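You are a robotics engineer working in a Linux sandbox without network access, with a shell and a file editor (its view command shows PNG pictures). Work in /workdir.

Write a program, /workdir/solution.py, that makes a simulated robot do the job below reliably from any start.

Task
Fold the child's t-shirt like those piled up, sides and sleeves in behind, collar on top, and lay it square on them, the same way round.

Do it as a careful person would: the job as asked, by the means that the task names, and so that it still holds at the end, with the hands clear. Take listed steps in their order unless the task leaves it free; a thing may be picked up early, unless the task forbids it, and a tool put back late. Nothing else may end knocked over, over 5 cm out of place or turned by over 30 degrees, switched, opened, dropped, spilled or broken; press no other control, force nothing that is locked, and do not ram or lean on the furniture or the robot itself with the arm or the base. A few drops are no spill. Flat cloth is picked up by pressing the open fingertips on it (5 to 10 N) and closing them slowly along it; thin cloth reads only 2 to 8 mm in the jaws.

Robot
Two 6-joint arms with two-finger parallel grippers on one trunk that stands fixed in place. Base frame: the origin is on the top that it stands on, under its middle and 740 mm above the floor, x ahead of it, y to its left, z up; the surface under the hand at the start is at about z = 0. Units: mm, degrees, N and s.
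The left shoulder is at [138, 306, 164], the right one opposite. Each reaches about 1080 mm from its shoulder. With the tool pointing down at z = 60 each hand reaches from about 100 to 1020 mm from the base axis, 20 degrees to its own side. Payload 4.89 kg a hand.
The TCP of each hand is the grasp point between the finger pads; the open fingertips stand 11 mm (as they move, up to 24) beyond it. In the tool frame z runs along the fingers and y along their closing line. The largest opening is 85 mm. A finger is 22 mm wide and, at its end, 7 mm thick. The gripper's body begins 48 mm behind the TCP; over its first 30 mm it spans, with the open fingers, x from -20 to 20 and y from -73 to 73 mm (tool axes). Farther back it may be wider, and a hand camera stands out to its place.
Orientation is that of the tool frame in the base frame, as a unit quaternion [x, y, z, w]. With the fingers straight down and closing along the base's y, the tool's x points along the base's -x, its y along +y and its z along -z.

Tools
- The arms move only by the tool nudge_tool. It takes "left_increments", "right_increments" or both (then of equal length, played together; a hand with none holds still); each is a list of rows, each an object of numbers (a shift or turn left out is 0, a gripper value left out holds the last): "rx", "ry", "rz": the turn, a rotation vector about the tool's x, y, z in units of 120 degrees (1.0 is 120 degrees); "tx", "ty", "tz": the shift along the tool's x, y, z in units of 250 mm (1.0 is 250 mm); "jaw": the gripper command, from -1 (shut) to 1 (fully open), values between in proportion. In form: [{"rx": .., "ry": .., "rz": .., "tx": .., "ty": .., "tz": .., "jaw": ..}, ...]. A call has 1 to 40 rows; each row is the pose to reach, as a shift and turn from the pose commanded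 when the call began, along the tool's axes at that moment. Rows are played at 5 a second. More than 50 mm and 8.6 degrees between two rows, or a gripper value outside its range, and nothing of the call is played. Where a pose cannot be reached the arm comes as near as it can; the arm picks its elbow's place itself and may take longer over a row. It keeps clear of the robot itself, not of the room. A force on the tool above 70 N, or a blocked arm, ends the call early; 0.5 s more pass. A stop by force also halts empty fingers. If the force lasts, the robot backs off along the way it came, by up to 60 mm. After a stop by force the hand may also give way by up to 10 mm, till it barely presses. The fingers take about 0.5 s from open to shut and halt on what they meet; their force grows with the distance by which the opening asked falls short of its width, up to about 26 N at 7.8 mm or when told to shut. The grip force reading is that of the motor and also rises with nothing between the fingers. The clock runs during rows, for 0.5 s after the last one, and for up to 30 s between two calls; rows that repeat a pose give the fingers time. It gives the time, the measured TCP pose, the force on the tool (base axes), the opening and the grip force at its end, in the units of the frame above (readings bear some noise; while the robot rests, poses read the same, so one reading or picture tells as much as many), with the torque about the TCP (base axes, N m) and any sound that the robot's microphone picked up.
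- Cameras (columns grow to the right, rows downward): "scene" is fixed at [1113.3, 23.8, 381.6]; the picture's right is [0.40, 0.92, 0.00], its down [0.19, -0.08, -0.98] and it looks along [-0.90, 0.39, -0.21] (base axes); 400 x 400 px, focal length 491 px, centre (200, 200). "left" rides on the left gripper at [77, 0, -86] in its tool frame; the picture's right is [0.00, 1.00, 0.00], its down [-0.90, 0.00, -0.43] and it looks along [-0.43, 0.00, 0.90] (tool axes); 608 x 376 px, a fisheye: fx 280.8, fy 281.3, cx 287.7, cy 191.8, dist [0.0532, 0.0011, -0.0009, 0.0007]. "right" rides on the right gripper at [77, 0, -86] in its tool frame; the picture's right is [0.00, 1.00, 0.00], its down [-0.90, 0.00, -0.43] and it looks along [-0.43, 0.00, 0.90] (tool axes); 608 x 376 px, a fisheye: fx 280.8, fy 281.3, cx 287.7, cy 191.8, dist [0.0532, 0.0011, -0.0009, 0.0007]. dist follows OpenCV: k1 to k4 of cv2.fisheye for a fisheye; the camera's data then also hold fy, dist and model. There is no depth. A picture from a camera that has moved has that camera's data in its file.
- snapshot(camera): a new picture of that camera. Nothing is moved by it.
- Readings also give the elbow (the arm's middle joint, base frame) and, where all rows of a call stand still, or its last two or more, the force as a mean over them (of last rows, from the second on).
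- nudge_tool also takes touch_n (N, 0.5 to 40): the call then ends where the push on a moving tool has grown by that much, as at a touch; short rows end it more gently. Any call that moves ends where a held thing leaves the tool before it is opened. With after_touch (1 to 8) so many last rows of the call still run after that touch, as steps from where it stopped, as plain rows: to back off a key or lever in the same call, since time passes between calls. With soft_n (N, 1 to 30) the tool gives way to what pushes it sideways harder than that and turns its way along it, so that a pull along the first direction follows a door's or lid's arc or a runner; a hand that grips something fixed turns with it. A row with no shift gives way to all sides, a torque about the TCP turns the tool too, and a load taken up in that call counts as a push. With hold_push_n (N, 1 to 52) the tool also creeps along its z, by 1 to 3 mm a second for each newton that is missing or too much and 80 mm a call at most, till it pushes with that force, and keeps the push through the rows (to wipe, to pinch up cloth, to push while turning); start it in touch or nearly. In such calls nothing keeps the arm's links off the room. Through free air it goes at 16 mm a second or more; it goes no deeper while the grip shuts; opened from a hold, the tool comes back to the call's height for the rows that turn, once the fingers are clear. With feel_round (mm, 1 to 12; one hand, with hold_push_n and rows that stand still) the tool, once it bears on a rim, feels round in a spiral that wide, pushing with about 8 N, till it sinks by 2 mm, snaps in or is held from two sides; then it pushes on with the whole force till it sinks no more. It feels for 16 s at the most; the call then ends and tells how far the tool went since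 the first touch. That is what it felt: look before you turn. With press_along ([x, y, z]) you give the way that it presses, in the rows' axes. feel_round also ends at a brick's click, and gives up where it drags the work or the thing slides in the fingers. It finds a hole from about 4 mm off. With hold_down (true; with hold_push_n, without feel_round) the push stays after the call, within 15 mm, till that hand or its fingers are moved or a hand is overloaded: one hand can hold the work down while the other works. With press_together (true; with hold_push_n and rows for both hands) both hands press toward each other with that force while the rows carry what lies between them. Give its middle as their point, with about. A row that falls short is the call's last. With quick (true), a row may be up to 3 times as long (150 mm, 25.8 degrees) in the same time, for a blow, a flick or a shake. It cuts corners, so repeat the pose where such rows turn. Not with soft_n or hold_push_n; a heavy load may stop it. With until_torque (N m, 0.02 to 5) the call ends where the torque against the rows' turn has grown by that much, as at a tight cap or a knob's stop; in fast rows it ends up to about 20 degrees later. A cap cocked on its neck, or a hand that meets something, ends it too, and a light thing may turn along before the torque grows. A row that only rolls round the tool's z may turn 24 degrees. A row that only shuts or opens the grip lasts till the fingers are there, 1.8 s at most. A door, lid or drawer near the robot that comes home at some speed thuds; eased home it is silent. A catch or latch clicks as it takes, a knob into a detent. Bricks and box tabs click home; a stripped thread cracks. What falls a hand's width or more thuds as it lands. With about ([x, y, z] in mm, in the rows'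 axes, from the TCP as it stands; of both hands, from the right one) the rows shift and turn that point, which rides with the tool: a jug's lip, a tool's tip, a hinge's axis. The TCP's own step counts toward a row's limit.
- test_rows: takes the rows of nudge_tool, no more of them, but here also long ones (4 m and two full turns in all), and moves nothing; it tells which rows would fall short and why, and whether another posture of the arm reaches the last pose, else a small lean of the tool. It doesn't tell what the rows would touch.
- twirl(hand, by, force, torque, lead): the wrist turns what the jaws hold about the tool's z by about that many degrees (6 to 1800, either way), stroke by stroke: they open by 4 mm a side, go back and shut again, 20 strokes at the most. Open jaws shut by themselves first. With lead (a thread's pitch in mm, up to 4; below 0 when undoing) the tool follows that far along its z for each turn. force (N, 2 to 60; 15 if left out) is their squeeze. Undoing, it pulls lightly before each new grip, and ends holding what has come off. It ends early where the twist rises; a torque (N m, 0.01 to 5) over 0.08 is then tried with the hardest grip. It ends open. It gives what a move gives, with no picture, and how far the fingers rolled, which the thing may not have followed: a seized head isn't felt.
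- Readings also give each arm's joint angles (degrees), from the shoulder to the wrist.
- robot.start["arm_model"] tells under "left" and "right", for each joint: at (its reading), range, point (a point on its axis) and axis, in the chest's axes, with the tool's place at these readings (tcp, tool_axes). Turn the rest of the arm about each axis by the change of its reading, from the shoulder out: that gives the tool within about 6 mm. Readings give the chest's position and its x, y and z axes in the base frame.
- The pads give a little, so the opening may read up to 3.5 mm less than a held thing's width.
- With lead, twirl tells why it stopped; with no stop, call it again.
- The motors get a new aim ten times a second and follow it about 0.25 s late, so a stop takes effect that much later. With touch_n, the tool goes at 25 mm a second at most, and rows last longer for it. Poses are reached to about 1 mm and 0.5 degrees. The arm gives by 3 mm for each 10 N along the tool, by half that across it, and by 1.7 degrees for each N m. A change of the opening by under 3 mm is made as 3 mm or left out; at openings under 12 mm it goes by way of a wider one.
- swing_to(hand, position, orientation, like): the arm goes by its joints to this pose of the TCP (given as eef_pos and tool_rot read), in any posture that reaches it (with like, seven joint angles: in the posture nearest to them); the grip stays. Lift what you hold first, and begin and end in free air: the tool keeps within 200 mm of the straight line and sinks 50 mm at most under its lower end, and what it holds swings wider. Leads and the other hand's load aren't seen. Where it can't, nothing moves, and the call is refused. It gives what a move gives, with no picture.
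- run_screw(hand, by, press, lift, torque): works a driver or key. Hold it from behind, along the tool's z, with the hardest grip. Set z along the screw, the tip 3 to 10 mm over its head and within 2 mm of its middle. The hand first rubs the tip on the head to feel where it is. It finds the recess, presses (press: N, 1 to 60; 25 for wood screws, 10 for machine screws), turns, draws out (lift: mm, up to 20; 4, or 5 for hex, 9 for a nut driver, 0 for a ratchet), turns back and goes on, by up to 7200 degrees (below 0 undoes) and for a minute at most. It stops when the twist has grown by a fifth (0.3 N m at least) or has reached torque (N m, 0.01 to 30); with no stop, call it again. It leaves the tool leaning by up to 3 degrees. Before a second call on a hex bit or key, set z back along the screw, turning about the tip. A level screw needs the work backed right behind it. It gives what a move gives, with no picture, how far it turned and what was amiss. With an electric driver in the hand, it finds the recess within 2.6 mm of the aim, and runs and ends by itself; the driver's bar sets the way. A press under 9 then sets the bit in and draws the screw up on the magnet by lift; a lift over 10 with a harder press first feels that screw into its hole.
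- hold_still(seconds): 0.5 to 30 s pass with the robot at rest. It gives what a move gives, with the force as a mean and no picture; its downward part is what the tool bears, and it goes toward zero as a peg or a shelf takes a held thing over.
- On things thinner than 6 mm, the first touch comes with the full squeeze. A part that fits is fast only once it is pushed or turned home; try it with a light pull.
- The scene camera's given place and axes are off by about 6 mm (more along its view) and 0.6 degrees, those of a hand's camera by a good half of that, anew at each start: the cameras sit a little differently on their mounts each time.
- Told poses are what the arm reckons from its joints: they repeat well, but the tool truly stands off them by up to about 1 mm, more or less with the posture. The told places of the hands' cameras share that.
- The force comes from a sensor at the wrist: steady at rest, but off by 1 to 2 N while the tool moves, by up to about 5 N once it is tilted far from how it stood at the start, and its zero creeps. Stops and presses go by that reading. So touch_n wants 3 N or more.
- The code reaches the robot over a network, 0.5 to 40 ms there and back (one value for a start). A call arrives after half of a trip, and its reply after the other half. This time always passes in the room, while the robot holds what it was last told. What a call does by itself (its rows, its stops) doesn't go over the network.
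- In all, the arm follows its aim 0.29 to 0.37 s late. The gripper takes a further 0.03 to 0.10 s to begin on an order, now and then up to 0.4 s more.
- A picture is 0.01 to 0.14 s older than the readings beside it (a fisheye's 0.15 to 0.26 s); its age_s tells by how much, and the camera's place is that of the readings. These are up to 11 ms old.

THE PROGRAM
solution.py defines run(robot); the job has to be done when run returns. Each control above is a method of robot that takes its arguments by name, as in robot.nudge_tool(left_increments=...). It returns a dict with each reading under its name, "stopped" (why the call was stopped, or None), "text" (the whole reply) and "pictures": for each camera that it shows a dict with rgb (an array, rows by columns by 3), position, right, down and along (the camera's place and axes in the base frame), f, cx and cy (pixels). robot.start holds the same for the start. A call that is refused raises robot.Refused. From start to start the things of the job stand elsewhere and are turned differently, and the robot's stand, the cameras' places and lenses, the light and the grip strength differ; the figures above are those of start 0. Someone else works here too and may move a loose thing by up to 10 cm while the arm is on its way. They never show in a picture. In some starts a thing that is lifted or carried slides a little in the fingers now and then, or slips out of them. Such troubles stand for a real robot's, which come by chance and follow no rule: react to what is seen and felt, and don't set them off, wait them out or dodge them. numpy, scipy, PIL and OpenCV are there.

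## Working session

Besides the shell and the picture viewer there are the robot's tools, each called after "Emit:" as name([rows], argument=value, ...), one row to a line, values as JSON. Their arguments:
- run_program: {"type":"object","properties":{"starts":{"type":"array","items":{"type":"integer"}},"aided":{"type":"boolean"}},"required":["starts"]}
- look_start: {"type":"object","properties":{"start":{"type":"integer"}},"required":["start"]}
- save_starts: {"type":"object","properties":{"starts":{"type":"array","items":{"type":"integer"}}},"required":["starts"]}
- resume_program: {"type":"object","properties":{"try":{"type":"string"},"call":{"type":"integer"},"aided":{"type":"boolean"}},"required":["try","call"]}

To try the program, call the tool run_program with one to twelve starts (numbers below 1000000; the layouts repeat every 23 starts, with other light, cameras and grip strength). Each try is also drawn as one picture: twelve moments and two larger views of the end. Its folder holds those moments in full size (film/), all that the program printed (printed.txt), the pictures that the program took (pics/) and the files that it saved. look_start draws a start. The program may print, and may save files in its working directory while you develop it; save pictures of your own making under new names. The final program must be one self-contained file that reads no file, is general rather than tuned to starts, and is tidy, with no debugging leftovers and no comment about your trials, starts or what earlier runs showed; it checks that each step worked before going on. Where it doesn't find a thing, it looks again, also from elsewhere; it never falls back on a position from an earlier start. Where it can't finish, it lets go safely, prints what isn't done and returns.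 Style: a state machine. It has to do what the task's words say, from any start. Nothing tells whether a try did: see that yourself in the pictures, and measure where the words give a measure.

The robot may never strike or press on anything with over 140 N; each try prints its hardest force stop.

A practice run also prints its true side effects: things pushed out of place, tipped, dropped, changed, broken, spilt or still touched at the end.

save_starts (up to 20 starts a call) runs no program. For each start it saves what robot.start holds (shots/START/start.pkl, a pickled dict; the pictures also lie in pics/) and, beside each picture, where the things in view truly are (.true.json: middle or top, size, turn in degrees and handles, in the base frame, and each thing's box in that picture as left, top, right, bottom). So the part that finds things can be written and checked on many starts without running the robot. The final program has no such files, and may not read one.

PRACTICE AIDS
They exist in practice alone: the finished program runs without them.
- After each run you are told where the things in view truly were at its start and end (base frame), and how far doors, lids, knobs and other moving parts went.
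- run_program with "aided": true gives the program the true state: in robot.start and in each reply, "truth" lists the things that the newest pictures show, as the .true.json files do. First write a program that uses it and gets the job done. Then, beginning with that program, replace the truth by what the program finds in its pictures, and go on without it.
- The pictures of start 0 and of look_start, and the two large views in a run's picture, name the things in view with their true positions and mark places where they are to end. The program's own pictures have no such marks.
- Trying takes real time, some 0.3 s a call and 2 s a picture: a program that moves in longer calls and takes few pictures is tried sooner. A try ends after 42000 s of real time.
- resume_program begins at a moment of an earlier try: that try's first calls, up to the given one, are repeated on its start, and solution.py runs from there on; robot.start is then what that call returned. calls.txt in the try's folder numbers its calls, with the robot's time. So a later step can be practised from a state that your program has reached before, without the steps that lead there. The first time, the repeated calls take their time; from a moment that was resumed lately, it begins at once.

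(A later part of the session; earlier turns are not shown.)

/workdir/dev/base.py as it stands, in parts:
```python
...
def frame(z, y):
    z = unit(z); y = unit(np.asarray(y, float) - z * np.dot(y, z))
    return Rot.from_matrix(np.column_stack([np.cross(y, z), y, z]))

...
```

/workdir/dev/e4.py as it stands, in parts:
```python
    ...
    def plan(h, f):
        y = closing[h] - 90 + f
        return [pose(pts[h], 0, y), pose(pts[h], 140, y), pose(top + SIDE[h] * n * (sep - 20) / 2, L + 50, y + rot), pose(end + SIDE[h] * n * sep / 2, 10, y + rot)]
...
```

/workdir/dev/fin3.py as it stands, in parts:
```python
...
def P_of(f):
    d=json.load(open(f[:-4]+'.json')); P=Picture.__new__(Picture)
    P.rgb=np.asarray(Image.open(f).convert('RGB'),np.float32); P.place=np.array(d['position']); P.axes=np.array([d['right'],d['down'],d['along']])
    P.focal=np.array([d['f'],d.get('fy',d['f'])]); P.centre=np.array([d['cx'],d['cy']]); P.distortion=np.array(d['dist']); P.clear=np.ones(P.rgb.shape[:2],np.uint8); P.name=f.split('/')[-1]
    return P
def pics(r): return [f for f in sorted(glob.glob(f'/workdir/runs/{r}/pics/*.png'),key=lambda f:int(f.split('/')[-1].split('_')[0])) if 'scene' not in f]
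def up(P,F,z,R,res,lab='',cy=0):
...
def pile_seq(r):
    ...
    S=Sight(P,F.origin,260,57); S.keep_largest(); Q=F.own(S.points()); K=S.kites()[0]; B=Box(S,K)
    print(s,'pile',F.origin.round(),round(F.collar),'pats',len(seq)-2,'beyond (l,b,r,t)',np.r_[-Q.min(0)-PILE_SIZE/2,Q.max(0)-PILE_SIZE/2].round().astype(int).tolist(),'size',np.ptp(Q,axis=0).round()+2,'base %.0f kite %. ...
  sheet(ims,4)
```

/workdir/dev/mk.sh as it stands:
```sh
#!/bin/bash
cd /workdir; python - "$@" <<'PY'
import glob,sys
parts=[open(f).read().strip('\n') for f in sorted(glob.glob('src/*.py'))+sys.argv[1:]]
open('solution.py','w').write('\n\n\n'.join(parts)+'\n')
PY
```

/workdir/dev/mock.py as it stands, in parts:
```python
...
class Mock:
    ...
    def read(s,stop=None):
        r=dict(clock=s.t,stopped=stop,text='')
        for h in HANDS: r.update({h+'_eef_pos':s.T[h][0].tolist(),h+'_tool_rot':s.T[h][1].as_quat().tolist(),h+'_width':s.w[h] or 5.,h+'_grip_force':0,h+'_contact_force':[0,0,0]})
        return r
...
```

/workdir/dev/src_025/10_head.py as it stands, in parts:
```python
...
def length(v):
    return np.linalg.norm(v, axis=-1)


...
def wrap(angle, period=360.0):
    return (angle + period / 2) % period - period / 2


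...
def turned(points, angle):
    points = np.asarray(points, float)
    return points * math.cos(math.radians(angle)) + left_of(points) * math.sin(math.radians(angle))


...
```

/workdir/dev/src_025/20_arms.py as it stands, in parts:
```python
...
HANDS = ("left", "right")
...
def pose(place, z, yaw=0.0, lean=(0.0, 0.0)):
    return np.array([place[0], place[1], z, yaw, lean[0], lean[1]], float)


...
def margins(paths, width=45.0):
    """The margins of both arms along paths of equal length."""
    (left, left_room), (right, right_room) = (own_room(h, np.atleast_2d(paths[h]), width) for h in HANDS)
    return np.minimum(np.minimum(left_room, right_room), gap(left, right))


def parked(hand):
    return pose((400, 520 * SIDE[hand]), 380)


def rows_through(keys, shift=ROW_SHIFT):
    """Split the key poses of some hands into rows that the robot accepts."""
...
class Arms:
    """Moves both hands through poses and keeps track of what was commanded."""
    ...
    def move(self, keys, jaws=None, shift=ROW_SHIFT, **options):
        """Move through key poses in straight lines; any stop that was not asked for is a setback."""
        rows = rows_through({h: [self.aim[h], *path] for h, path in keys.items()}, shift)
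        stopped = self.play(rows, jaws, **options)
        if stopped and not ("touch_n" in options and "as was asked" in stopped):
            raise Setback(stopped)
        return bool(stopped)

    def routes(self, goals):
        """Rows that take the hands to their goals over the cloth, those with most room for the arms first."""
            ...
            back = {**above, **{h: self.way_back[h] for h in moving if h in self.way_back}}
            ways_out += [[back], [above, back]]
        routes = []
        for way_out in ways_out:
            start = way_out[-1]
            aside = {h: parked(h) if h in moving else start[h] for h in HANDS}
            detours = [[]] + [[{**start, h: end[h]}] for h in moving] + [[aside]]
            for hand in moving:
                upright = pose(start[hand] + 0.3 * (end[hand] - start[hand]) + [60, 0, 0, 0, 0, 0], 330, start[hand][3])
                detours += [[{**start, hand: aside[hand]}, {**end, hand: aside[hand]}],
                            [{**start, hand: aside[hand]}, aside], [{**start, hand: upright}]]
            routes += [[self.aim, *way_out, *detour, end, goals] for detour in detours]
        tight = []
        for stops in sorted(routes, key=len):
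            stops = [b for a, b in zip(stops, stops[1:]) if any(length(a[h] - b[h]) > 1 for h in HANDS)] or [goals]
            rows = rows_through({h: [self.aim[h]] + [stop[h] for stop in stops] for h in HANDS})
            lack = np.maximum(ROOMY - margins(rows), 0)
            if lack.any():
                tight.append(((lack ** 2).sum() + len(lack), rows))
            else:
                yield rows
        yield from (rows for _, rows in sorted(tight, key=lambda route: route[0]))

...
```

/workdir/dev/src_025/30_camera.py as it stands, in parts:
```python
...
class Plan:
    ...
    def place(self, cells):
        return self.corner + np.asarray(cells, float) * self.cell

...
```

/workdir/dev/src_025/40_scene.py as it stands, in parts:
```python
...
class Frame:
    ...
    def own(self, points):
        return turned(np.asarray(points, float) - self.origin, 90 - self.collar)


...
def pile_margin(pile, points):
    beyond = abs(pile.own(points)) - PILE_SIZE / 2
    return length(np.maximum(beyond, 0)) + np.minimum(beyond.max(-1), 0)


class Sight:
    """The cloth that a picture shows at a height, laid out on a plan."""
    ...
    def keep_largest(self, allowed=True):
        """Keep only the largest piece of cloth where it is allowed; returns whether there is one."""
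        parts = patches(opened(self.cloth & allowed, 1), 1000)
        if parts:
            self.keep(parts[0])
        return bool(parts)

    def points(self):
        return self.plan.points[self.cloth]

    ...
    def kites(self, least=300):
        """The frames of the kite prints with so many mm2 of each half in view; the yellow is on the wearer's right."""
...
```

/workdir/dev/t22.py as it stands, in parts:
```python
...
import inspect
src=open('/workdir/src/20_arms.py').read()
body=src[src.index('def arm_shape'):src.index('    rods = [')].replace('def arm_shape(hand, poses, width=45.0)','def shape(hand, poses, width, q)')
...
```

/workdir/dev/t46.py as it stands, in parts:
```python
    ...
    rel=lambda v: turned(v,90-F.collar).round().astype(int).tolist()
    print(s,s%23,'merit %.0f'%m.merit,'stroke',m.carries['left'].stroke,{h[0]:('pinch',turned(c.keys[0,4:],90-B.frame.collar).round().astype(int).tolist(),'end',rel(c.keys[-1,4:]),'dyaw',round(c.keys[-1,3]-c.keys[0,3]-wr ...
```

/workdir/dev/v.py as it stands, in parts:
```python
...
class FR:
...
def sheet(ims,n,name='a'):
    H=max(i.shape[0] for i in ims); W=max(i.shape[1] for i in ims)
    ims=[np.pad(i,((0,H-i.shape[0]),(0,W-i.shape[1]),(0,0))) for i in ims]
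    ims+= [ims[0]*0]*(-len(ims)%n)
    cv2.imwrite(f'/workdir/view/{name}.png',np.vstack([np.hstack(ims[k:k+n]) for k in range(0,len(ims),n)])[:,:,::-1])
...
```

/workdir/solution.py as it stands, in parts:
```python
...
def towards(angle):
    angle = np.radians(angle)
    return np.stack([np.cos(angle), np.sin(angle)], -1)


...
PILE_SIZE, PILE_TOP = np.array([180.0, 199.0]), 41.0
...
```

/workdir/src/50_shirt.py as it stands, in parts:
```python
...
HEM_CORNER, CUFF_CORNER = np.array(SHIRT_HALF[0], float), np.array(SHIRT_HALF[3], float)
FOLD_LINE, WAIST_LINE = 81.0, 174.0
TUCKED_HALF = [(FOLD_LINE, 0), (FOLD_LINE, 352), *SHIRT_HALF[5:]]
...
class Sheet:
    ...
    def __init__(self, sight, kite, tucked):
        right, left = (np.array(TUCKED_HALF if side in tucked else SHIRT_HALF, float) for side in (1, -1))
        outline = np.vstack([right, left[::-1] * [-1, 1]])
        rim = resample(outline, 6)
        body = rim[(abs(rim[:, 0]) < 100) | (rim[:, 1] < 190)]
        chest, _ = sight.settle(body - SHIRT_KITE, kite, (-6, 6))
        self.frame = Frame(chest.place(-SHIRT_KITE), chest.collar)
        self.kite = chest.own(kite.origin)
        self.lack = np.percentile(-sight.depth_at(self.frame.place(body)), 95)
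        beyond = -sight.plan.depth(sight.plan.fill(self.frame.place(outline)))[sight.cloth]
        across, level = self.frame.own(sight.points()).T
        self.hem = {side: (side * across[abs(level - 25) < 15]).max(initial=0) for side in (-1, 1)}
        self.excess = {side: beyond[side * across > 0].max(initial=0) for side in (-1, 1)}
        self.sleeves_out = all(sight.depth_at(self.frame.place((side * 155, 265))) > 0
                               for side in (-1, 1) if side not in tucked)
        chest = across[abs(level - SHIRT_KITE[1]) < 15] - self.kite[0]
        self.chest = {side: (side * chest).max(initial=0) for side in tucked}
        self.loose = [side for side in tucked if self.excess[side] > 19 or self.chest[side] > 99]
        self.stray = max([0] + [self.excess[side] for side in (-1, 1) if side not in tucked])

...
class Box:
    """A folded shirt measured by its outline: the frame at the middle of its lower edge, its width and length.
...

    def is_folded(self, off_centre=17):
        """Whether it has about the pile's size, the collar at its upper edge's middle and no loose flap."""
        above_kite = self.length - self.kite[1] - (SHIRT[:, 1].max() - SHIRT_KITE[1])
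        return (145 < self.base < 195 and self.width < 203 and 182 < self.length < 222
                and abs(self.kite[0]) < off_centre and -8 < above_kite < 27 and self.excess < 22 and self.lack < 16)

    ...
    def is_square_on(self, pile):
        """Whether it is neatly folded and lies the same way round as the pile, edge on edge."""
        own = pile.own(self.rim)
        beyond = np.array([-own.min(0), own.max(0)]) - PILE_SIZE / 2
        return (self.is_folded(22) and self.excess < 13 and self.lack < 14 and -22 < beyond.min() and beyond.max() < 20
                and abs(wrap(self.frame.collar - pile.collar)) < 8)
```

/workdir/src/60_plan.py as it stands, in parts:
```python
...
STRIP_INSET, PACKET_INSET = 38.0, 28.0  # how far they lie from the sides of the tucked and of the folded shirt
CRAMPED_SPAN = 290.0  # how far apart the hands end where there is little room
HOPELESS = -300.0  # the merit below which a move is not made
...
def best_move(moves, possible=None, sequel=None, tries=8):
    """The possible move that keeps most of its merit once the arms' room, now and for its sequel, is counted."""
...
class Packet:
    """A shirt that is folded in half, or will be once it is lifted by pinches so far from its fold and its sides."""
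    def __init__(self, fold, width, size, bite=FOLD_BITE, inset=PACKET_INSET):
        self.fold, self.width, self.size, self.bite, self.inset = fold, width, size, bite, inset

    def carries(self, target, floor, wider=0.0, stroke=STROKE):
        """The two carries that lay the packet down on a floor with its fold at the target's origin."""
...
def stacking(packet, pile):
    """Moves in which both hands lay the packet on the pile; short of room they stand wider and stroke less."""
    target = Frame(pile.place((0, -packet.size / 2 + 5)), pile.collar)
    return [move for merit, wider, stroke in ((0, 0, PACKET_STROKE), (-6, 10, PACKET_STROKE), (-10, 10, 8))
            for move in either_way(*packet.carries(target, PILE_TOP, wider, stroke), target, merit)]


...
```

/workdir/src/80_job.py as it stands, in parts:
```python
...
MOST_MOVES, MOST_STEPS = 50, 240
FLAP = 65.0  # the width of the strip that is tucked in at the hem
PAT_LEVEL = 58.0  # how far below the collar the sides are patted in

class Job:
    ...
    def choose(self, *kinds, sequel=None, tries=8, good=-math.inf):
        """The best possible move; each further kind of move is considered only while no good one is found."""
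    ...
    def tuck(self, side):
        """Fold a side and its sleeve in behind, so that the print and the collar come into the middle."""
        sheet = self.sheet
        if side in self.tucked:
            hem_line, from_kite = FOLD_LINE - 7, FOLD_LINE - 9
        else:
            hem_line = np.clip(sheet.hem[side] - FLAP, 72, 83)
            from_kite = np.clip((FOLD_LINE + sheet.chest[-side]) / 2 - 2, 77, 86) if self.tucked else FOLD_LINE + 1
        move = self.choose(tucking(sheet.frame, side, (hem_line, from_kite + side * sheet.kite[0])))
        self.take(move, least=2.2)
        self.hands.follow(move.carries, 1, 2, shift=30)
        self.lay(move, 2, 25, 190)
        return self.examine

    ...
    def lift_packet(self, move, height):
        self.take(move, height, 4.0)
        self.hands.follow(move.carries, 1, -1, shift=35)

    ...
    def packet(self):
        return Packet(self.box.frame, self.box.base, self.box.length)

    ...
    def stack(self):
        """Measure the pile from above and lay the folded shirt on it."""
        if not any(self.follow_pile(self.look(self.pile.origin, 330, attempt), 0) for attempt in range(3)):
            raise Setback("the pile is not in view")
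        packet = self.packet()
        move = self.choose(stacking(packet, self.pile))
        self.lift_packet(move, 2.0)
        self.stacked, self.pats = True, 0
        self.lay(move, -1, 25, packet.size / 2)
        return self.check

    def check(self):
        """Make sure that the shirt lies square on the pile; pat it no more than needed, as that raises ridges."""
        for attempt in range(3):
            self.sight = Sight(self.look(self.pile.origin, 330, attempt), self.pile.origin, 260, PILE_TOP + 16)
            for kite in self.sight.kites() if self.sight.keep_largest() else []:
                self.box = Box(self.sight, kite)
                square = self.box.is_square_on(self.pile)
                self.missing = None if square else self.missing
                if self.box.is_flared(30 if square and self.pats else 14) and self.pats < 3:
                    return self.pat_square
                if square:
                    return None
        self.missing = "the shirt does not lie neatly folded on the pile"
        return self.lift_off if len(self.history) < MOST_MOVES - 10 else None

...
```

```bash
cd /workdir/dev; cat > t47.py <<'EOF'
from fin3 import *
import os
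for r in sorted(os.listdir('/workdir/runs')):
    if r[:3] not in('023','025'): continue
    s=int(r[9:])
    F,seq=pile_seq(r); fs=pics(r); k0=[f.split('/')[-1] for f in fs].index(seq[0].name)
    for f in fs[:k0][::-1]:
        P=P_of(f)
        if P.place[2]>500: break
    c=P.place[:2]-P.axes[2,:2]*P.place[2]/P.axes[2,2]; S=Sight(P,c,420,14); S.keep_largest(pile_margin(F,S.plan.points)>25); B=Box(S,S.kites()[0])
    m=best_move(stacking(Packet(B.frame,B.base,B.length),F))
    S=Sight(seq[1],F.origin,260,57); S.keep_largest(); Q=F.own(S.points()); off=5 if r[:3]=='025' else 8
    B2=Box(S,S.kites()[0])
    cs=sorted(m.carries.values(),key=lambda c:F.own(c.keys[-1,:2])[0])
    le=[turned(c.keys[-1,4:],90-F.collar) for c in cs]
    bots=[Q[abs(Q[:,0]-x)<6,1].min()+B.length/2-off for x in (-55,55)]
    print(s,s%23,'lean',np.round(le).astype(int).tolist(),'bots',np.round(bots),'top %.0f'%(Q[:,1].max()-B.length/2-off),'turn %.0f'%wrap(B2.frame.collar-F.collar),'xoff %.0f'%F.own(B2.frame.origin)[0])
EOF
OMP_NUM_THREADS=1 timeout 550 python t47.py
```

```text
391 0 lean [[-6, -3], [0, 2]] bots [-3. -2.] top -15 turn -1 xoff -2
392 1 lean [[-10, 3], [1, -2]] bots [ 3. -2.] top -6 turn -3 xoff -2
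394 3 lean [[-9, 2], [-1, 0]] bots [1. 5.] top -5 turn -0 xoff 3
395 4 lean [[-18, -2], [9, 1]] bots [-4.  0.] top -8 turn -2 xoff -0
397 6 lean [[-41, 39], [-4, 46]] bots [-2. -2.] top -11 turn -1 xoff 4
398 7 lean [[-15, -1], [8, 0]] bots [6. 7.] top -4 turn -1 xoff -1
400 9 lean [[-35, 43], [0, 41]] bots [-11.  -7.] top -0 turn 0 xoff 6
402 11 lean [[-15, 16], [6, 2]] bots [13.  8.] top 3 turn -3 xoff -7
404 13 lean [[-18, 13], [8, 0]] bots [ 5. 12.] top -5 turn 3 xoff 4
406 15 lean [[-34, 43], [-12, -7]] bots [-5. -3.] top -8 turn -1 xoff 9
409 18 lean [[15, 44], [30, 27]] bots [-4. -1.] top -7 turn 3 xoff 8
412 21 lean [[-7, 45], [7, 7]] bots [-9.  1.] top -7 turn 3 xoff 10
416 2 lean [[-13, 2], [-1, -1]] bots [-3.  2.] top -8 turn 2 xoff 3
419 5 lean [[5, 36], [16, 19]] bots [-10.   3.] top -1 turn 4 xoff 10
422 8 lean [[-14, -1], [8, 0]] bots [ 2. -2.] top -4 turn -2 xoff 1
424 10 lean [[-7, 2], [-1, -1]] bots [6. 2.] top -3 turn -3 xoff 2
425 11 lean [[-7, 16], [2, -6]] bots [4. 2.] top -1 turn -4 xoff -7
426 12 lean [[9, 42], [24, 26]] bots [-12.  -4.] top -12 turn 2 xoff -6
427 13 lean [[-1, 0], [1, 0]] bots [ 0. -2.] top -4 turn -3 xoff -1
428 14 lean [[-14, -2], [10, 1]] bots [ 2. -1.] top -5 turn -1 xoff -2
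431 17 lean [[12, 50], [31, 43]] bots [-13.  -5.] top -19 turn 2 xoff -12
433 19 lean [[15, 43], [15, 14]] bots [-12.  -6.] top -24 turn 0 xoff 2
434 20 lean [[-34, 43], [-1, 40]] bots [-2. -6.] top -8 turn -5 xoff 1
436 22 lean [[19, 48], [24, 26]] bots [-12. -11.] top -24 turn 4 xoff -4
```

```bash
cd /workdir; python - <<'EOF'
import re
def sub(f,a,b):
    s=open(f).read(); assert s.count(a)==1,(f,a,s.count(a)); open(f,'w').write(s.replace(a,b))
sub('src/50_shirt.py','FOLD_LINE, WAIST_LINE = 81.0, 174.0','FOLD_LINE, WAIST_LINE = 78.0, 174.0')
sub('src/50_shirt.py','self.chest[side] > 99]','self.chest[side] > FOLD_LINE + 19]')
sub('src/50_shirt.py','def is_folded(self, off_centre=17):','def is_folded(self, off_centre=14):')
sub('src/50_shirt.py','return (145 < self.base < 195','return (140 < self.base < 192')
sub('src/50_shirt.py','''        return (self.is_folded(22) and self.excess < 13 and self.lack < 14 and -22 < beyond.min() and beyond.max() < 20
                and abs(wrap(self.frame.collar - pile.collar)) < 8)''','''        return (self.is_folded(20) and self.excess < 13 and self.lack < 14 and -22 < beyond.min() and beyond.max() < 20
                and abs(self.base + self.flare - PILE_SIZE[0]) < 23 and abs(wrap(self.frame.collar - pile.collar)) < 8)''')
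sub('src/60_plan.py','pile.place((0, -packet.size / 2 + 5))','pile.place((0, -packet.size / 2 + 3))')
sub('src/80_job.py','FLAP = 65.0  # the width of the strip that is tucked in at the hem\n','''FLAP = 67.0  # the width of the strip that is tucked in at the hem
SPRING = 5.0  # how much farther the second side springs open than the first, as it lies on that one
''')
sub('src/80_job.py','''        if side in self.tucked:
            hem_line, from_kite = FOLD_LINE - 7, FOLD_LINE - 9
        else:
            hem_line = np.clip(sheet.hem[side] - FLAP, 72, 83)
            from_kite = np.clip((FOLD_LINE + sheet.chest[-side]) / 2 - 2, 77, 86) if self.tucked else FOLD_LINE + 1
''','''        hem_line, from_kite = np.clip(sheet.hem[side] - FLAP, 70, 81), FOLD_LINE + 3
        if side in self.tucked:
            hem_line, from_kite = FOLD_LINE - 7, FOLD_LINE - 8
        elif self.tucked:
            hem_line, from_kite = hem_line - SPRING, np.clip((FOLD_LINE + sheet.chest[-side]) / 2, 77, 86) - SPRING
''')
sub('src/80_job.py','''        move = self.choose(stacking(packet, self.pile))
        self.lift_packet(move, 2.0)
''','''        move = self.choose(stacking(packet, self.pile))
        ahead = towards(self.pile.collar)
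        for carry in move.carries.values():
            carry.keys[-1, :2] += LEAN_SHORTFALL * (carry.keys[-1, 4:] @ ahead) * ahead
        self.lift_packet(move, 2.0)
''')
sub('src/80_job.py','PAT_LEVEL = 58.0','LEAN_SHORTFALL = 0.2  # how far behind the fingertips a fold comes to lie for each degree that the hand leans ahead\nPAT_LEVEL = 58.0')
sub('src/80_job.py','and self.pats < 3:','and self.pats < (2 if square else 3):')
sub('src/20_arms.py','''                upright = pose(start[hand] + 0.3 * (end[hand] - start[hand]) + [60, 0, 0, 0, 0, 0], 330, start[hand][3])
''','''                x, y = (start[hand] + 0.3 * (end[hand] - start[hand]))[:2]
                upright = pose((max(x + 60, 280), y), 330, start[hand][3])
''')
EOF
awk 'length>120{print FILENAME": "FNR}' src/*.py; ls runs/026_start425; cat runs/026_start425/printed.txt | head; cat runs/026_start425/solution.py | tail -20
```

```text
calls.txt
dev.txt
film
film.png
log.pkl
pics
printed.txt
solution.py
start.pkl
tests.pkl
{'left': ([-69.0, -210.0, 137.0, -25.0, 6.0, -4.0], [87.3, 24.7, 0.0, 86.3, 106.7, 84.6, 62.5]), 'right': ([299.0, -421.0, 137.0, 91.0, 19.0, -45.0], [-52.2, -8.5, 0.0, 129.1, 72.5, 78.3, -148.3])} [18.7149033]
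['left', 'right'] 22 -42 every row is in reach
['left', 'right'] 20 -45 left hand would fall short: row 5, 6, 7, 8, 9, 10, 11, 12, 13, 14, 15, 16, 17, 18, 19, 20 (row 5: the arm would meet the robot's body; short by 30.0 mm and 1.0 degrees; another posture of the arm reaches the last pose)
['left', 'right'] 20 -45 left hand would fall short: row 5, 6, 7, 8, 9, 10, 11, 12, 13, 14, 15, 16, 17, 18, 19, 20 (row 5: the arm would meet the robot's body; short by 30.0 mm and 1.0 degrees; another posture of the arm reaches the last pose)
['left', 'right'] 34 -45 left hand would fall short: row 5, 6, 7, 8, 9, 10, 11, 12, 13, 14, 15, 16, 17, 18, 19, 20, 21, 22, 23, 24, 25, 26, 27, 28, 29, 30, 31, 32, 33, 34 (row 5: the arm would meet the robot's body; short by 30.0 mm and 1.0 degrees; another posture of the arm reaches the last pose)
['left', 'right'] 34 -45 left hand would fall short: row 5, 6, 7, 8, 9, 10, 11, 12, 13, 14, 15, 16, 17, 18, 19, 20, 21, 22, 23, 24, 25, 26, 27, 28, 29, 30, 31, 32, 33, 34 (row 5: the arm would meet the robot's body; short by 30.0 mm and 1.0 degrees; another posture of the arm reaches the last pose)
['left', 'right'] 34 -45 left hand would fall short: row 5, 6, 7, 8, 9, 10, 11, 12, 13, 14, 15, 16, 17, 18, 19, 20, 21, 22, 23, 24, 25, 26, 27, 28, 29, 30, 31, 32, 33, 34 (row 5: the arm would meet the robot's body; short by 30.0 mm and 1.0 degrees; another posture of the arm reaches the last pose)
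['left'] 21 -42 every row is in reach
['left'] 20 -45 left hand would fall short: row 5, 6, 7, 8, 9, 10, 11, 12, 13, 14, 15, 16, 17, 18, 19, 20 (row 5: the arm would meet the robot's body; short by 30.0 mm and 1.0 degrees; another posture of the arm reaches the last pose)
['left'] 20 -45 left hand would fall short: row 5, 6, 7, 8, 9, 10, 11, 12, 13, 14, 15, 16, 17, 18, 19, 20 (row 5: the arm would meet the robot's body; short by 30.0 mm and 1.0 degrees; another posture of the arm reaches the last pose)
    if setup: setup(J)
    try: J.run()
    except Exception: dlog(traceback.format_exc()); print(traceback.format_exc()[-400:])
    robot.snapshot(camera="scene")
    print(" ".join(trail), "t=%.0f" % robot.last["clock"])


def run(robot):
    robot = Spy(robot); J = JOB[0] = Job(robot); H = J.hands; R = robot.start
    print({h: (np.round(H.aim[h]).tolist(), R[h + "_joint angles"]) for h in HANDS}, margins(H.aim))
    pickle.dump({k: v for k, v in R.items() if k != "pictures"}, open("start.pkl", "wb"))
    robot.snapshot(camera="scene")
    out = []
    for goals in ({h: parked(h) for h in HANDS}, {"left": parked("left")}, {"right": parked("right")}):
        for rows in itertools.islice(H.routes(goals), 6):
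            call = {hand + "_increments": [dict(row, jaw=0.0) for row in increments(H.aim[hand], thinned(poses, 40))] for hand, poses in rows.items()}
            try: text = robot.r.test_rows(**call)["text"]
            except robot.Refused as e: text = "REFUSED %s" % e
            out.append((rows, text)); print(list(goals), len(rows["left"]), round(margins(rows).min()), text[:330].replace("\n", " "))
    pickle.dump(out, open("tests.pkl", "wb"))
```

```bash
cd /workdir/dev; cat > t48.py <<'EOF'
from v import *
R=pickle.load(open('/workdir/runs/026_start425/start.pkl','rb'))
H=Arms(FR(R))
print(H.aim)
T=pickle.load(open('/workdir/runs/026_start425/tests.pkl','rb'))
for rows,text in T: print(len(rows['left']),round(margins(rows).min()),text[:60])
for goals in ({h: parked(h) for h in HANDS},{'left':pose((300,-100),480,0,(10,0)),'right':parked('right')},{'right':pose((300,-100),480,0,(10,0)),'left':parked('left')}):
    print('goals')
    for rows in itertools.islice(H.routes(goals),8):
        print(len(rows['left']),round(margins(rows).min()),np.round(rows['left'][::4,:3]).astype(int).tolist())
EOF
OMP_NUM_THREADS=1 python t48.py; sed -n 1,40p ../runs/026_start425/printed.txt | cut -c1-110
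```

```text
{'left': array([ -69.33171132, -210.41572205,  137.47299158,  -24.53442681,
          5.57996395,   -4.03060626]), 'right': array([ 299.43901625, -421.49667763,  136.69728497,   90.89105171,
         18.57371133,  -45.48911214])}
22 -42 every row is in reach
20 -45 left hand would fall short: row 5, 6, 7, 8, 9, 10, 11, 12, 1
20 -45 left hand would fall short: row 5, 6, 7, 8, 9, 10, 11, 12, 1
34 -45 left hand would fall short: row 5, 6, 7, 8, 9, 10, 11, 12, 1
34 -45 left hand would fall short: row 5, 6, 7, 8, 9, 10, 11, 12, 1
34 -45 left hand would fall short: row 5, 6, 7, 8, 9, 10, 11, 12, 1
21 -42 every row is in reach
20 -45 left hand would fall short: row 5, 6, 7, 8, 9, 10, 11, 12, 1
20 -45 left hand would fall short: row 5, 6, 7, 8, 9, 10, 11, 12, 1
20 -45 left hand would fall short: row 5, 6, 7, 8, 9, 10, 11, 12, 1
20 -45 left hand would fall short: row 5, 6, 7, 8, 9, 10, 11, 12, 1
20 -45 left hand would fall short: row 5, 6, 7, 8, 9, 10, 11, 12, 1
14 -5 right hand would fall short: row 9, 10, 11, 12, 13, 14 (row 
14 -5 right hand would fall short: row 9, 10, 11, 12, 13, 14 (row 
14 -5 right hand would fall short: row 9, 10, 11, 12, 13, 14 (row 
14 -5 right hand would fall short: row 9, 10, 11, 12, 13, 14 (row 
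14 -5 right hand would fall short: row 9, 10, 11, 12, 13, 14 (row 
19 -54 right hand would fall short: row 3, 4, 5, 6, 7, 8, 9, 10, 11
goals
24 -24 [[-34, -189, 157], [105, -101, 234], [245, -13, 311], [306, 118, 341], [340, 264, 355], [374, 410, 369]]
20 -45 [[-46, -174, 150], [48, -28, 198], [142, 118, 247], [236, 264, 295], [330, 410, 344]]
20 -45 [[-46, -174, 150], [48, -28, 198], [142, 118, 247], [236, 264, 295], [330, 410, 344]]
34 -45 [[-46, -174, 150], [48, -28, 198], [142, 118, 247], [236, 264, 295], [330, 410, 344], [400, 520, 380], [400, 520, 380], [400, 520, 380], [400, 520, 380]]
34 -45 [[-46, -174, 150], [48, -28, 198], [142, 118, 247], [236, 264, 295], [330, 410, 344], [400, 520, 380], [400, 520, 380], [400, 520, 380], [400, 520, 380]]
34 -45 [[-46, -174, 150], [48, -28, 198], [142, 118, 247], [236, 264, 295], [330, 410, 344], [400, 520, 380], [400, 520, 380], [400, 520, 380], [400, 520, 380]]
34 -45 [[-69, -210, 137], [-69, -210, 137], [-69, -210, 137], [-69, -210, 137], [1, -101, 174], [95, 45, 222], [189, 191, 271], [283, 337, 319], [377, 483, 368]]
34 -45 [[-69, -210, 137], [-69, -210, 137], [-69, -210, 137], [-69, -210, 137], [1, -101, 174], [95, 45, 222], [189, 191, 271], [283, 337, 319], [377, 483, 368]]
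goals
26 -34 [[-39, -201, 166], [85, -164, 280], [208, -128, 394], [300, -100, 480], [300, -100, 480], [300, -100, 480], [300, -100, 480]]
34 -45 [[-46, -174, 150], [48, -28, 198], [142, 118, 247], [236, 264, 295], [330, 410, 344], [393, 476, 387], [364, 299, 416], [336, 121, 444], [307, -56, 473]]
48 -45 [[-46, -174, 150], [48, -28, 198], [142, 118, 247], [236, 264, 295], [330, 410, 344], [400, 520, 380], [400, 520, 380], [400, 520, 380], [400, 520, 380], [379, 387, 401], [350, 210, 430], [321, 33, 459]]
48 -45 [[-46, -174, 150], [48, -28, 198], [142, 118, 247], [236, 264, 295], [330, 410, 344], [400, 520, 380], [400, 520, 380], [400, 520, 380], [400, 520, 380], [379, 387, 401], [350, 210, 430], [321, 33, 459]]
23 -46 [[-31, -207, 159], [125, -192, 244], [280, -177, 330], [286, -155, 373], [291, -133, 416], [297, -111, 459]]
48 -45 [[-69, -210, 137], [-69, -210, 137], [-69, -210, 137], [-69, -210, 137], [1, -101, 174], [95, 45, 222], [189, 191, 271], [283, 337, 319], [377, 483, 368], [379, 387, 401], [350, 210, 430], [321, 33, 459]]
26 -78 [[-69, -210, 137], [-69, -210, 137], [-69, -210, 137], [-69, -210, 137], [23, -183, 223], [146, -146, 337], [269, -109, 451]]
26 -78 [[-69, -210, 137], [-69, -210, 137], [-69, -210, 137], [-69, -210, 137], [23, -183, 223], [146, -146, 337], [269, -109, 451]]
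goals
24 -24 [[-34, -189, 157], [105, -101, 234], [245, -13, 311], [306, 118, 341], [340, 264, 355], [374, 410, 369]]
20 -45 [[-46, -174, 150], [48, -28, 198], [142, 118, 247], [236, 264, 295], [330, 410, 344]]
30 -45 [[-46, -174, 150], [48, -28, 198], [142, 118, 247], [236, 264, 295], [330, 410, 344], [400, 520, 380], [400, 520, 380], [400, 520, 380]]
34 -45 [[-46, -174, 150], [48, -28, 198], [142, 118, 247], [236, 264, 295], [330, 410, 344], [400, 520, 380], [400, 520, 380], [400, 520, 380], [400, 520, 380]]
34 -45 [[-46, -174, 150], [48, -28, 198], [142, 118, 247], [236, 264, 295], [330, 410, 344], [400, 520, 380], [400, 520, 380], [400, 520, 380], [400, 520, 380]]
44 -45 [[-46, -174, 150], [48, -28, 198], [142, 118, 247], [236, 264, 295], [330, 410, 344], [400, 520, 380], [400, 520, 380], [400, 520, 380], [400, 520, 380], [400, 520, 380], [400, 520, 380]]
44 -45 [[-69, -210, 137], [-69, -210, 137], [-69, -210, 137], [-69, -210, 137], [1, -101, 174], [95, 45, 222], [189, 191, 271], [283, 337, 319], [377, 483, 368], [400, 520, 380], [400, 520, 380]]
44 -45 [[-69, -210, 137], [-69, -210, 137], [-69, -210, 137], [-69, -210, 137], [1, -101, 174], [95, 45, 222], [189, 191, 271], [283, 337, 319], [377, 483, 368], [400, 520, 380], [400, 520, 380]]
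{'left': ([-69.0, -210.0, 137.0, -25.0, 6.0, -4.0], [87.3, 24.7, 0.0, 86.3, 106.7, 84.6, 62.5]), 'right': ([29
['left', 'right'] 22 -42 every row is in reach
['left', 'right'] 20 -45 left hand would fall short: row 5, 6, 7, 8, 9, 10, 11, 12, 13, 14, 15, 16, 17, 18, 19
['left', 'right'] 20 -45 left hand would fall short: row 5, 6, 7, 8, 9, 10, 11, 12, 13, 14, 15, 16, 17, 18, 19
['left', 'right'] 34 -45 left hand would fall short: row 5, 6, 7, 8, 9, 10, 11, 12, 13, 14, 15, 16, 17, 18, 19
['left', 'right'] 34 -45 left hand would fall short: row 5, 6, 7, 8, 9, 10, 11, 12, 13, 14, 15, 16, 17, 18, 19
['left', 'right'] 34 -45 left hand would fall short: row 5, 6, 7, 8, 9, 10, 11, 12, 13, 14, 15, 16, 17, 18, 19
['left'] 21 -42 every row is in reach
['left'] 20 -45 left hand would fall short: row 5, 6, 7, 8, 9, 10, 11, 12, 13, 14, 15, 16, 17, 18, 19, 20 (row
['left'] 20 -45 left hand would fall short: row 5, 6, 7, 8, 9, 10, 11, 12, 13, 14, 15, 16, 17, 18, 19, 20 (row
['left'] 20 -45 left hand would fall short: row 5, 6, 7, 8, 9, 10, 11, 12, 13, 14, 15, 16, 17, 18, 19, 20 (row
['left'] 20 -45 left hand would fall short: row 5, 6, 7, 8, 9, 10, 11, 12, 13, 14, 15, 16, 17, 18, 19, 20 (row
['left'] 20 -45 left hand would fall short: row 5, 6, 7, 8, 9, 10, 11, 12, 13, 14, 15, 16, 17, 18, 19, 20 (row
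['right'] 14 -5 right hand would fall short: row 9, 10, 11, 12, 13, 14 (row 9: the arm would meet the other ar
['right'] 14 -5 right hand would fall short: row 9, 10, 11, 12, 13, 14 (row 9: the arm would meet the other ar
['right'] 14 -5 right hand would fall short: row 9, 10, 11, 12, 13, 14 (row 9: the arm would meet the other ar
['right'] 14 -5 right hand would fall short: row 9, 10, 11, 12, 13, 14 (row 9: the arm would meet the other ar
['right'] 14 -5 right hand would fall short: row 9, 10, 11, 12, 13, 14 (row 9: the arm would meet the other ar
['right'] 19 -54 right hand would fall short: row 3, 4, 5, 6, 7, 8, 9, 10, 11, 12, 13, 14, 15, 16, 17, 18, 19 
```

```bash
cd /workdir/dev; cat > t48.py <<'EOF'
from v import *
R=pickle.load(open('/workdir/runs/026_start425/start.pkl','rb'))
H=Arms(FR(R)); A=H.aim
def test(name,stops):
    rows=rows_through({h:[A[h]]+[s[h] for s in stops] for h in HANDS}); m=margins(rows)
    print(name,len(m),np.round(m).astype(int).tolist())
P={h:parked(h) for h in HANDS}
for y in (-210,-150,-100):
  for z in (200,330):
    U=pose((280,y),z,A['left'][3])
    test(f'y{y} z{z} still',[{**A,'left':U},P])
    test(f'y{y} z{z} both ',[{**P,'left':U},P])
EOF
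OMP_NUM_THREADS=1 python t48.py
```

```text
y-210 z200 still 25 [14, 18, -11, -28, -27, -11, 9, 20, 29, 34, 36, 38, 40, 42, 45, 48, 50, 54, 57, 60, 63, 66, 68, 70, 70]
y-210 z200 both  31 [14, 14, -10, -39, -64, -77, -69, -50, -38, -28, -10, 13, 33, 54, 70, 70, 70, 70, 70, 70, 70, 70, 70, 70, 70, 70, 70, 70, 70, 70, 70]
y-210 z330 still 26 [16, 18, -6, -33, -57, -64, -49, -20, 13, 29, 34, 36, 38, 40, 42, 45, 48, 50, 54, 57, 60, 63, 66, 68, 70, 70]
y-210 z330 both  31 [16, 15, -12, -47, -78, -89, -70, -55, -40, -20, 5, 25, 49, 70, 70, 70, 70, 70, 70, 70, 70, 70, 70, 70, 70, 70, 70, 70, 70, 70, 70]
y-150 z200 still 24 [6, 9, 7, 1, 9, 20, 20, 20, 30, 34, 36, 38, 40, 43, 46, 49, 52, 55, 59, 62, 65, 68, 70, 70]
y-150 z200 both  30 [10, 6, -4, -28, -46, -52, -43, -25, -4, 7, 24, 44, 66, 70, 70, 70, 70, 70, 70, 70, 70, 70, 70, 70, 70, 70, 70, 70, 70, 70]
y-150 z330 still 24 [10, 5, 8, -17, -31, -29, -12, 15, 20, 30, 34, 36, 39, 41, 44, 47, 51, 54, 58, 61, 65, 68, 70, 70]
y-150 z330 both  29 [12, 7, -7, -38, -62, -69, -69, -53, -29, -2, 23, 50, 70, 70, 70, 70, 70, 70, 70, 70, 70, 70, 70, 70, 70, 70, 70, 70, 70]
y-100 z200 still 24 [2, -3, 7, 20, 20, 20, 20, 20, 20, 30, 34, 36, 39, 41, 44, 47, 51, 54, 58, 61, 65, 68, 70, 70]
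y-100 z200 both  29 [7, -1, -3, -18, -30, -30, -20, -2, 19, 36, 54, 67, 70, 70, 70, 70, 70, 70, 70, 70, 70, 70, 70, 70, 70, 70, 70, 70, 70]
y-100 z330 still 24 [6, -5, 1, 5, -6, -5, 6, 20, 20, 20, 31, 35, 37, 39, 42, 46, 49, 53, 56, 60, 64, 67, 70, 70]
y-100 z330 both  28 [8, 0, -5, -29, -48, -61, -58, -42, -18, 10, 39, 67, 70, 70, 70, 70, 70, 70, 70, 70, 70, 70, 70, 70, 70, 70, 70, 70]
```

```bash
cd /workdir; python - <<'EOF'
def sub(f,a,b):
    s=open(f).read(); assert s.count(a)==1,(f,a,s.count(a)); open(f,'w').write(s.replace(a,b))
sub('src/20_arms.py','''                x, y = (start[hand] + 0.3 * (end[hand] - start[hand]))[:2]
                upright = pose((max(x + 60, 280), y), 330, start[hand][3])
                detours += [[{**start, hand: aside[hand]}, {**end, hand: aside[hand]}],
                            [{**start, hand: aside[hand]}, aside], [{**start, hand: upright}]]
''','''                detours += [[{**start, hand: aside[hand]}, {**end, hand: aside[hand]}],
                            [{**start, hand: aside[hand]}, aside]]
                for toward, part, z in ((end, 0.3, 330), (aside, 0.15, 200)):
                    x, y = (start[hand] + part * (toward[hand] - start[hand]))[:2]
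                    detours.append([{**start, hand: pose((max(x + 60, 280), y), z, start[hand][3])}])
''')
EOF
cd dev; cat > t48.py <<'EOF'
from v import *
R=pickle.load(open('/workdir/runs/026_start425/start.pkl','rb'))
H=Arms(FR(R))
for goals in ({h: parked(h) for h in HANDS},{'left':pose((300,-100),480,0,(10,0)),'right':parked('right')},{'right':pose((300,-100),480,0,(10,0)),'left':parked('left')},{'right':pose((100,-200),480,0,(10,0)),'left':parked('left')}):
    print('goals')
    for rows in itertools.islice(H.routes(goals),3):
        print(len(rows['left']),round(margins(rows).min()),np.round(rows['left'][::4,:3]).astype(int).tolist())
EOF
OMP_NUM_THREADS=1 python t48.py
cat > t49.py <<'EOF'
from fin3 import *
import os
for r in sorted(os.listdir('/workdir/runs')):
    if r[:3] not in('023','025'): continue
    s=int(r[9:])
    if s%23 in (0,1,2,3,4,7,8,10,14,16): continue
    F,seq=pile_seq(r); fs=pics(r); k0=[f.split('/')[-1] for f in fs].index(seq[0].name)
    for f in fs[:k0][::-1]:
        P=P_of(f)
        if P.place[2]>500: break
    c=P.place[:2]-P.axes[2,:2]*P.place[2]/P.axes[2,2]; S=Sight(P,c,420,14); S.keep_largest(pile_margin(F,S.plan.points)>25); B=Box(S,S.kites()[0])
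    out=[]
    for base in (168,158,150,142):
        try:
            m=best_move(stacking(Packet(B.frame,base,B.length),F))
            out.append((base,round(m.merit),m.carries['left'].stroke,[round(length(c.keys[0,4:])) for c in m.carries.values()],[round(length(c.keys[-1,4:])) for c in m.carries.values()]))
        except NoRoom: out.append((base,'NOROOM'))
    print(s,s%23,out)
EOF
OMP_NUM_THREADS=1 timeout 500 python t49.py
```

```text
goals
24 -3 [[-31, -198, 144], [125, -150, 172], [280, -101, 200], [312, 65, 248], [344, 230, 296], [376, 396, 344]]
24 -24 [[-34, -189, 157], [105, -101, 234], [245, -13, 311], [306, 118, 341], [340, 264, 355], [374, 410, 369]]
20 -45 [[-46, -174, 150], [48, -28, 198], [142, 118, 247], [236, 264, 295], [330, 410, 344]]
goals
23 -3 [[-31, -198, 144], [125, -150, 172], [280, -101, 200], [286, -101, 280], [291, -100, 360], [297, -100, 440]]
26 -34 [[-39, -201, 166], [85, -164, 280], [208, -128, 394], [300, -100, 480], [300, -100, 480], [300, -100, 480], [300, -100, 480]]
34 -45 [[-46, -174, 150], [48, -28, 198], [142, 118, 247], [236, 264, 295], [330, 410, 344], [393, 476, 387], [364, 299, 416], [336, 121, 444], [307, -56, 473]]
goals
24 -3 [[-31, -198, 144], [125, -150, 172], [280, -101, 200], [312, 65, 248], [344, 230, 296], [376, 396, 344]]
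24 -24 [[-34, -189, 157], [105, -101, 234], [245, -13, 311], [306, 118, 341], [340, 264, 355], [374, 410, 369]]
20 -45 [[-46, -174, 150], [48, -28, 198], [142, 118, 247], [236, 264, 295], [330, 410, 344]]
goals
24 -10 [[-31, -198, 144], [125, -150, 172], [280, -101, 200], [312, 65, 248], [344, 230, 296], [376, 396, 344]]
24 -24 [[-34, -189, 157], [105, -101, 234], [245, -13, 311], [306, 118, 341], [340, 264, 355], [374, 410, 369]]
30 -45 [[-46, -174, 150], [48, -28, 198], [142, 118, 247], [236, 264, 295], [330, 410, 344], [400, 520, 380], [400, 520, 380], [400, 520, 380]]
397 6 [(168, -61, 8, [11, 8], [57, 28]), (158, -68, 8, [22, 21], [56, 48]), (150, 'NOROOM'), (142, 'NOROOM')]
400 9 [(168, -42, 25.0, [22, 7], [55, 41]), (158, -53, 25.0, [25, 21], [55, 45]), (150, -57, 25.0, [27, 7], [55, 45]), (142, -58, 25.0, [22, 12], [55, 45])]
402 11 [(168, -17, 25.0, [7, 7], [20, 4]), (158, -22, 25.0, [12, 7], [18, 6]), (150, -22, 25.0, [14, 5], [17, 7]), (142, -24, 25.0, [18, 4], [27, 8])]
404 13 [(168, -63, 25.0, [23, 6], [34, 16]), (158, -64, 25.0, [27, 5], [16, 10]), (150, -69, 25.0, [30, 4], [41, 15]), (142, 'NOROOM')]
406 15 [(168, -36, 25.0, [16, 11], [55, 11]), (158, -36, 25.0, [16, 10], [54, 16]), (150, -43, 25.0, [24, 16], [56, 18]), (142, -44, 25.0, [22, 14], [57, 7])]
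409 18 [(168, -38, 25.0, [13, 9], [49, 45]), (158, -31, 25.0, [12, 15], [48, 49]), (150, -30, 25.0, [13, 15], [48, 44]), (142, -33, 25.0, [14, 17], [47, 44])]
412 21 [(168, -25, 25.0, [16, 8], [45, 21]), (158, -25, 25.0, [17, 9], [45, 16]), (150, -28, 25.0, [18, 11], [45, 13]), (142, -32, 25.0, [24, 10], [45, 20])]
419 5 [(168, -23, 25.0, [6, 6], [41, 30]), (158, -21, 25.0, [12, 13], [40, 33]), (150, -25, 25.0, [11, 17], [41, 26]), (142, -23, 25.0, [14, 17], [40, 31])]
425 11 [(168, -12, 25.0, [0, 0], [15, 6]), (158, -16, 25.0, [3, 2], [32, 8]), (150, -18, 25.0, [6, 3], [21, 12]), (142, -23, 25.0, [11, 4], [37, 15])]
426 12 [(168, -26, 25.0, [21, 10], [43, 42]), (158, -23, 25.0, [11, 14], [44, 38]), (150, -25, 25.0, [12, 16], [43, 37]), (142, -34, 25.0, [16, 9], [42, 33])]
427 13 [(168, -23, 25.0, [6, 15], [13, 9]), (158, -16, 25.0, [8, 10], [3, 1]), (150, -18, 25.0, [9, 10], [7, 2]), (142, -23, 25.0, [11, 9], [7, 7])]
431 17 [(168, -44, 25.0, [12, 9], [51, 49]), (158, -47, 8, [10, 7], [51, 51]), (150, -49, 25.0, [21, 9], [51, 54]), (142, -49, 8, [13, 11], [49, 53])]
433 19 [(168, -28, 25.0, [15, 8], [46, 26]), (158, -34, 25.0, [21, 12], [46, 22]), (150, -38, 25.0, [19, 12], [48, 19]), (142, -30, 25.0, [25, 10], [45, 28])]
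434 20 [(168, -41, 25.0, [24, 8], [56, 35]), (158, -44, 25.0, [25, 21], [55, 46]), (150, -46, 25.0, [24, 8], [55, 45]), (142, -52, 25.0, [29, 13], [55, 45])]
436 22 [(168, -34, 25.0, [16, 10], [50, 41]), (158, -37, 25.0, [16, 11], [50, 40]), (150, -37, 25.0, [14, 15], [51, 41]), (142, -38, 25.0, [13, 18], [50, 46])]
```

```bash
cd /workdir; python - <<'EOF'
def sub(f,a,b):
    s=open(f).read(); assert s.count(a)==1,(f,a,s.count(a)); open(f,'w').write(s.replace(a,b))
sub('src/60_plan.py','''        self.fold, self.width, self.size, self.bite, self.inset = fold, width, size, bite, inset
''','''        self.fold, self.width, self.size, self.bite, self.inset = fold, max(width, NARROWEST), size, bite, inset
''')
sub('src/60_plan.py','''CRAMPED_SPAN = 290.0''','''NARROWEST = 158.0  # a narrower shirt is pinched as if it were so wide, to leave the hands room beside each other
CRAMPED_SPAN = 290.0''')
EOF
awk 'length>120{print FILENAME": "FNR}' src/*.py; dev/mk.sh; python -c "import ast;ast.parse(open('solution.py').read())"; cd dev; head -50 mock.py; OMP_NUM_THREADS=1 timeout 560 python mock.py 0 6 11 2>&1 | tail -30
```

```text
import sys,glob,os,json,pickle,time
sys.path.insert(0,'/workdir/dev')
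from v import *
class Mock:
    class Refused(Exception): pass
    def __init__(s,n):
        d=pickle.load(open(f'/workdir/shots/{n}/start.pkl','rb')); e=shot(n,'left')
        s.T={h:(np.array(d[h+'_eef_pos'],float),Rotation.from_quat(d[h+'_tool_rot'])) for h in HANDS}; s.w=dict.fromkeys(HANDS,85.); s.t=0; s.minroom=99
        p=[t for t in e['truth'] if t['name'].startswith('folded')]
        s.pile=Frame(p[0]['centre'][:2],p[0]['yaw']+90) if p else Frame((696,309),126)
        P=[pic(shot(n,h)) for h in HANDS]; s.table=find_table(P,np.array([(60,420),(60,-420),s.pile.origin]))
        if n in (11,13): s.table=[(towards(45),468),(towards(-45),476)]
        if n==2: s.table=[(towards(45),860),(towards(-45),476)]
        c=np.array(tee(e['truth'])['centre'][:2]); k=np.array(tee(e['truth'])['own_corners'][3][:2]); F=Frame(c,heading(k-c))
        s.poly=F.place([(0,115),(70,45),(100,-20),(60,-90),(-40,-100),(-100,-30),(-70,45)]); s.kite=None
        s.cam=d['pictures']['left']; s.start=s.read(); s.start['pictures']={h:s.shot(h) for h in HANDS}
    def read(s,stop=None):
        r=dict(clock=s.t,stopped=stop,text='')
        for h in HANDS: r.update({h+'_eef_pos':s.T[h][0].tolist(),h+'_tool_rot':s.T[h][1].as_quat().tolist(),h+'_width':s.w[h] or 5.,h+'_grip_force':0,h+'_contact_force':[0,0,0]})
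        return r
    def nudge_tool(s,**k):
        n=0; paths={}
        for h in HANDS:
            rows=k.get(h+'_increments')
            if not rows: continue
            assert len(rows)<=40; n=len(rows); p0,r0=s.T[h]; paths[h]=[]
            for row in rows:
                p=p0+r0.apply([250*row.get(a,0) for a in('tx','ty','tz')]); r=r0*Rotation.from_rotvec([120*row.get(a,0) for a in('rx','ry','rz')],degrees=True)
                if length(p-s.T[h][0])>50 or np.degrees((r*s.T[h][1].inv()).magnitude())>8.6: raise s.Refused('step %s %s'%(length(p-s.T[h][0]),np.degrees((r*s.T[h][1].inv()).magnitude())))
                s.T[h]=p,r
                if 'jaw' in row: assert -1<=row['jaw']<=1; s.w[h]=(row['jaw']+1)*42.5
        s.t+=n*.2+.5; return s.read()
    def shot(s,h):
        p,r=s.T[h]; pos=p+r.apply([77,0,-86]); A=r.apply([[0,1,0],[-.9025,0,-.4307],[-.4307,0,.9025]]); c=s.cam
        v,u=np.mgrid[:376,:608]; xy=np.stack([(u-c['cx'])/c['f'],(v-c['cy'])/c['fy']],-1); td=length(xy)+1e-9; th=td.copy()
        for _ in range(5): th=td/np.polyval([*c['dist'][::-1],1],th**2)
        ray=np.concatenate([xy/td[...,None]*np.sin(th)[...,None],np.cos(th)[...,None]],-1)@A
        def hit(z): return pos[:2]+ray[...,:2]*((z-pos[2])/np.minimum(ray[...,2],-1e-3))[...,None]
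        im=np.where((table_margin(s.table,hit(0))>0)[...,None],[150,135,105],[210,190,160]).astype(float); pl=Plan((400,0),900,1.5)
        def paint(P,z,col): im[pl.sample(pl.fill(P),hit(z))>.5]=col
        def kite(F,z): paint(F.place([(0,33),(-30,3),(0,-35)]),z,(215,175,60)); paint(F.place([(0,33),(30,3),(0,-35)]),z,(195,85,70))
        z=getattr(s,'z',4)
        if z<50:
            paint(s.poly,z,(50,110,150))
            if s.kite: kite(s.kite,z)
        paint(s.pile.place(PILE_OUTLINE),36,(50,110,150)); kite(Frame(s.pile.place(PILE_KITE),s.pile.collar),36)
        if getattr(s,'top',0): paint(s.poly,55,(50,110,150)); kite(s.kite,55)
        return dict(c,rgb=im.astype(np.uint8),position=pos,right=A[0],down=A[1],along=A[2])
    def test_rows(s,**k):
        assert all(len(v)<=40 for v in k.values()); return dict(text='')
done: the shirt lies folded on the pile
0 t=174 survey draw_out (360,-160,90 m46 l0) ends (280,40,-30 m47 l0) corner cuffs (260,80,-30 m44 l0) hem (500,-60,135 m37 l1) tuck (518,-79,134 m0 l0) tuck (519,-79,134 m0 l0) fold_in_half (440,-60,135 m30 l8) stack (775,215,131 m-7 l19) check pat_square (l[0, 0]) check
done: the shirt lies folded on the pile
6 t=185 survey draw_out (320,140,-90 m41 l0) ends (260,-40,15 m40 l4) cuffs (420,-180,120 m29 l14) 12s hem (240,-200,30 m23 l5) 13s tuck (215,-213,29 m-4 l4) tuck (216,-213,29 m0 l0) fold_in_half (300,-80,45 m-16 l8) 28s stack ROOM-1:lay/lay (317,-701,41 m-61 l56) 8s check pat_square (l[30, 0]) check
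done: the shirt lies folded on the pile
11 t=228 survey draw_out (120,60,-60 m-14 l7) ends (80,-20,-30 m-45 l14) cuffs (140,-300,60 m-181 l30) 86s cuffs ROOM-6:follow/lay (140,-300,60 m-161 l42) 78s ROOM-26:look/see_shirt hem (120,-60,-45 m-97 l22) tuck (101,-40,-45 m-12 l13) tuck (101,-40,-45 m-7 l10) fold_in_half (160,-100,-60 m-38 l20) 12s stack (431,-53,115 m-17 l23) check pat_square (l[0, 0]) check
```

```bash
cd /workdir; dev/mk.sh; cp solution.py dev/solution_027.py; rm -rf dev/src_027; cp -r src dev/src_027; md5sum solution.py
```

```text
b4d283ed821dfe6190b55f9acd4e11aa  solution.py
```

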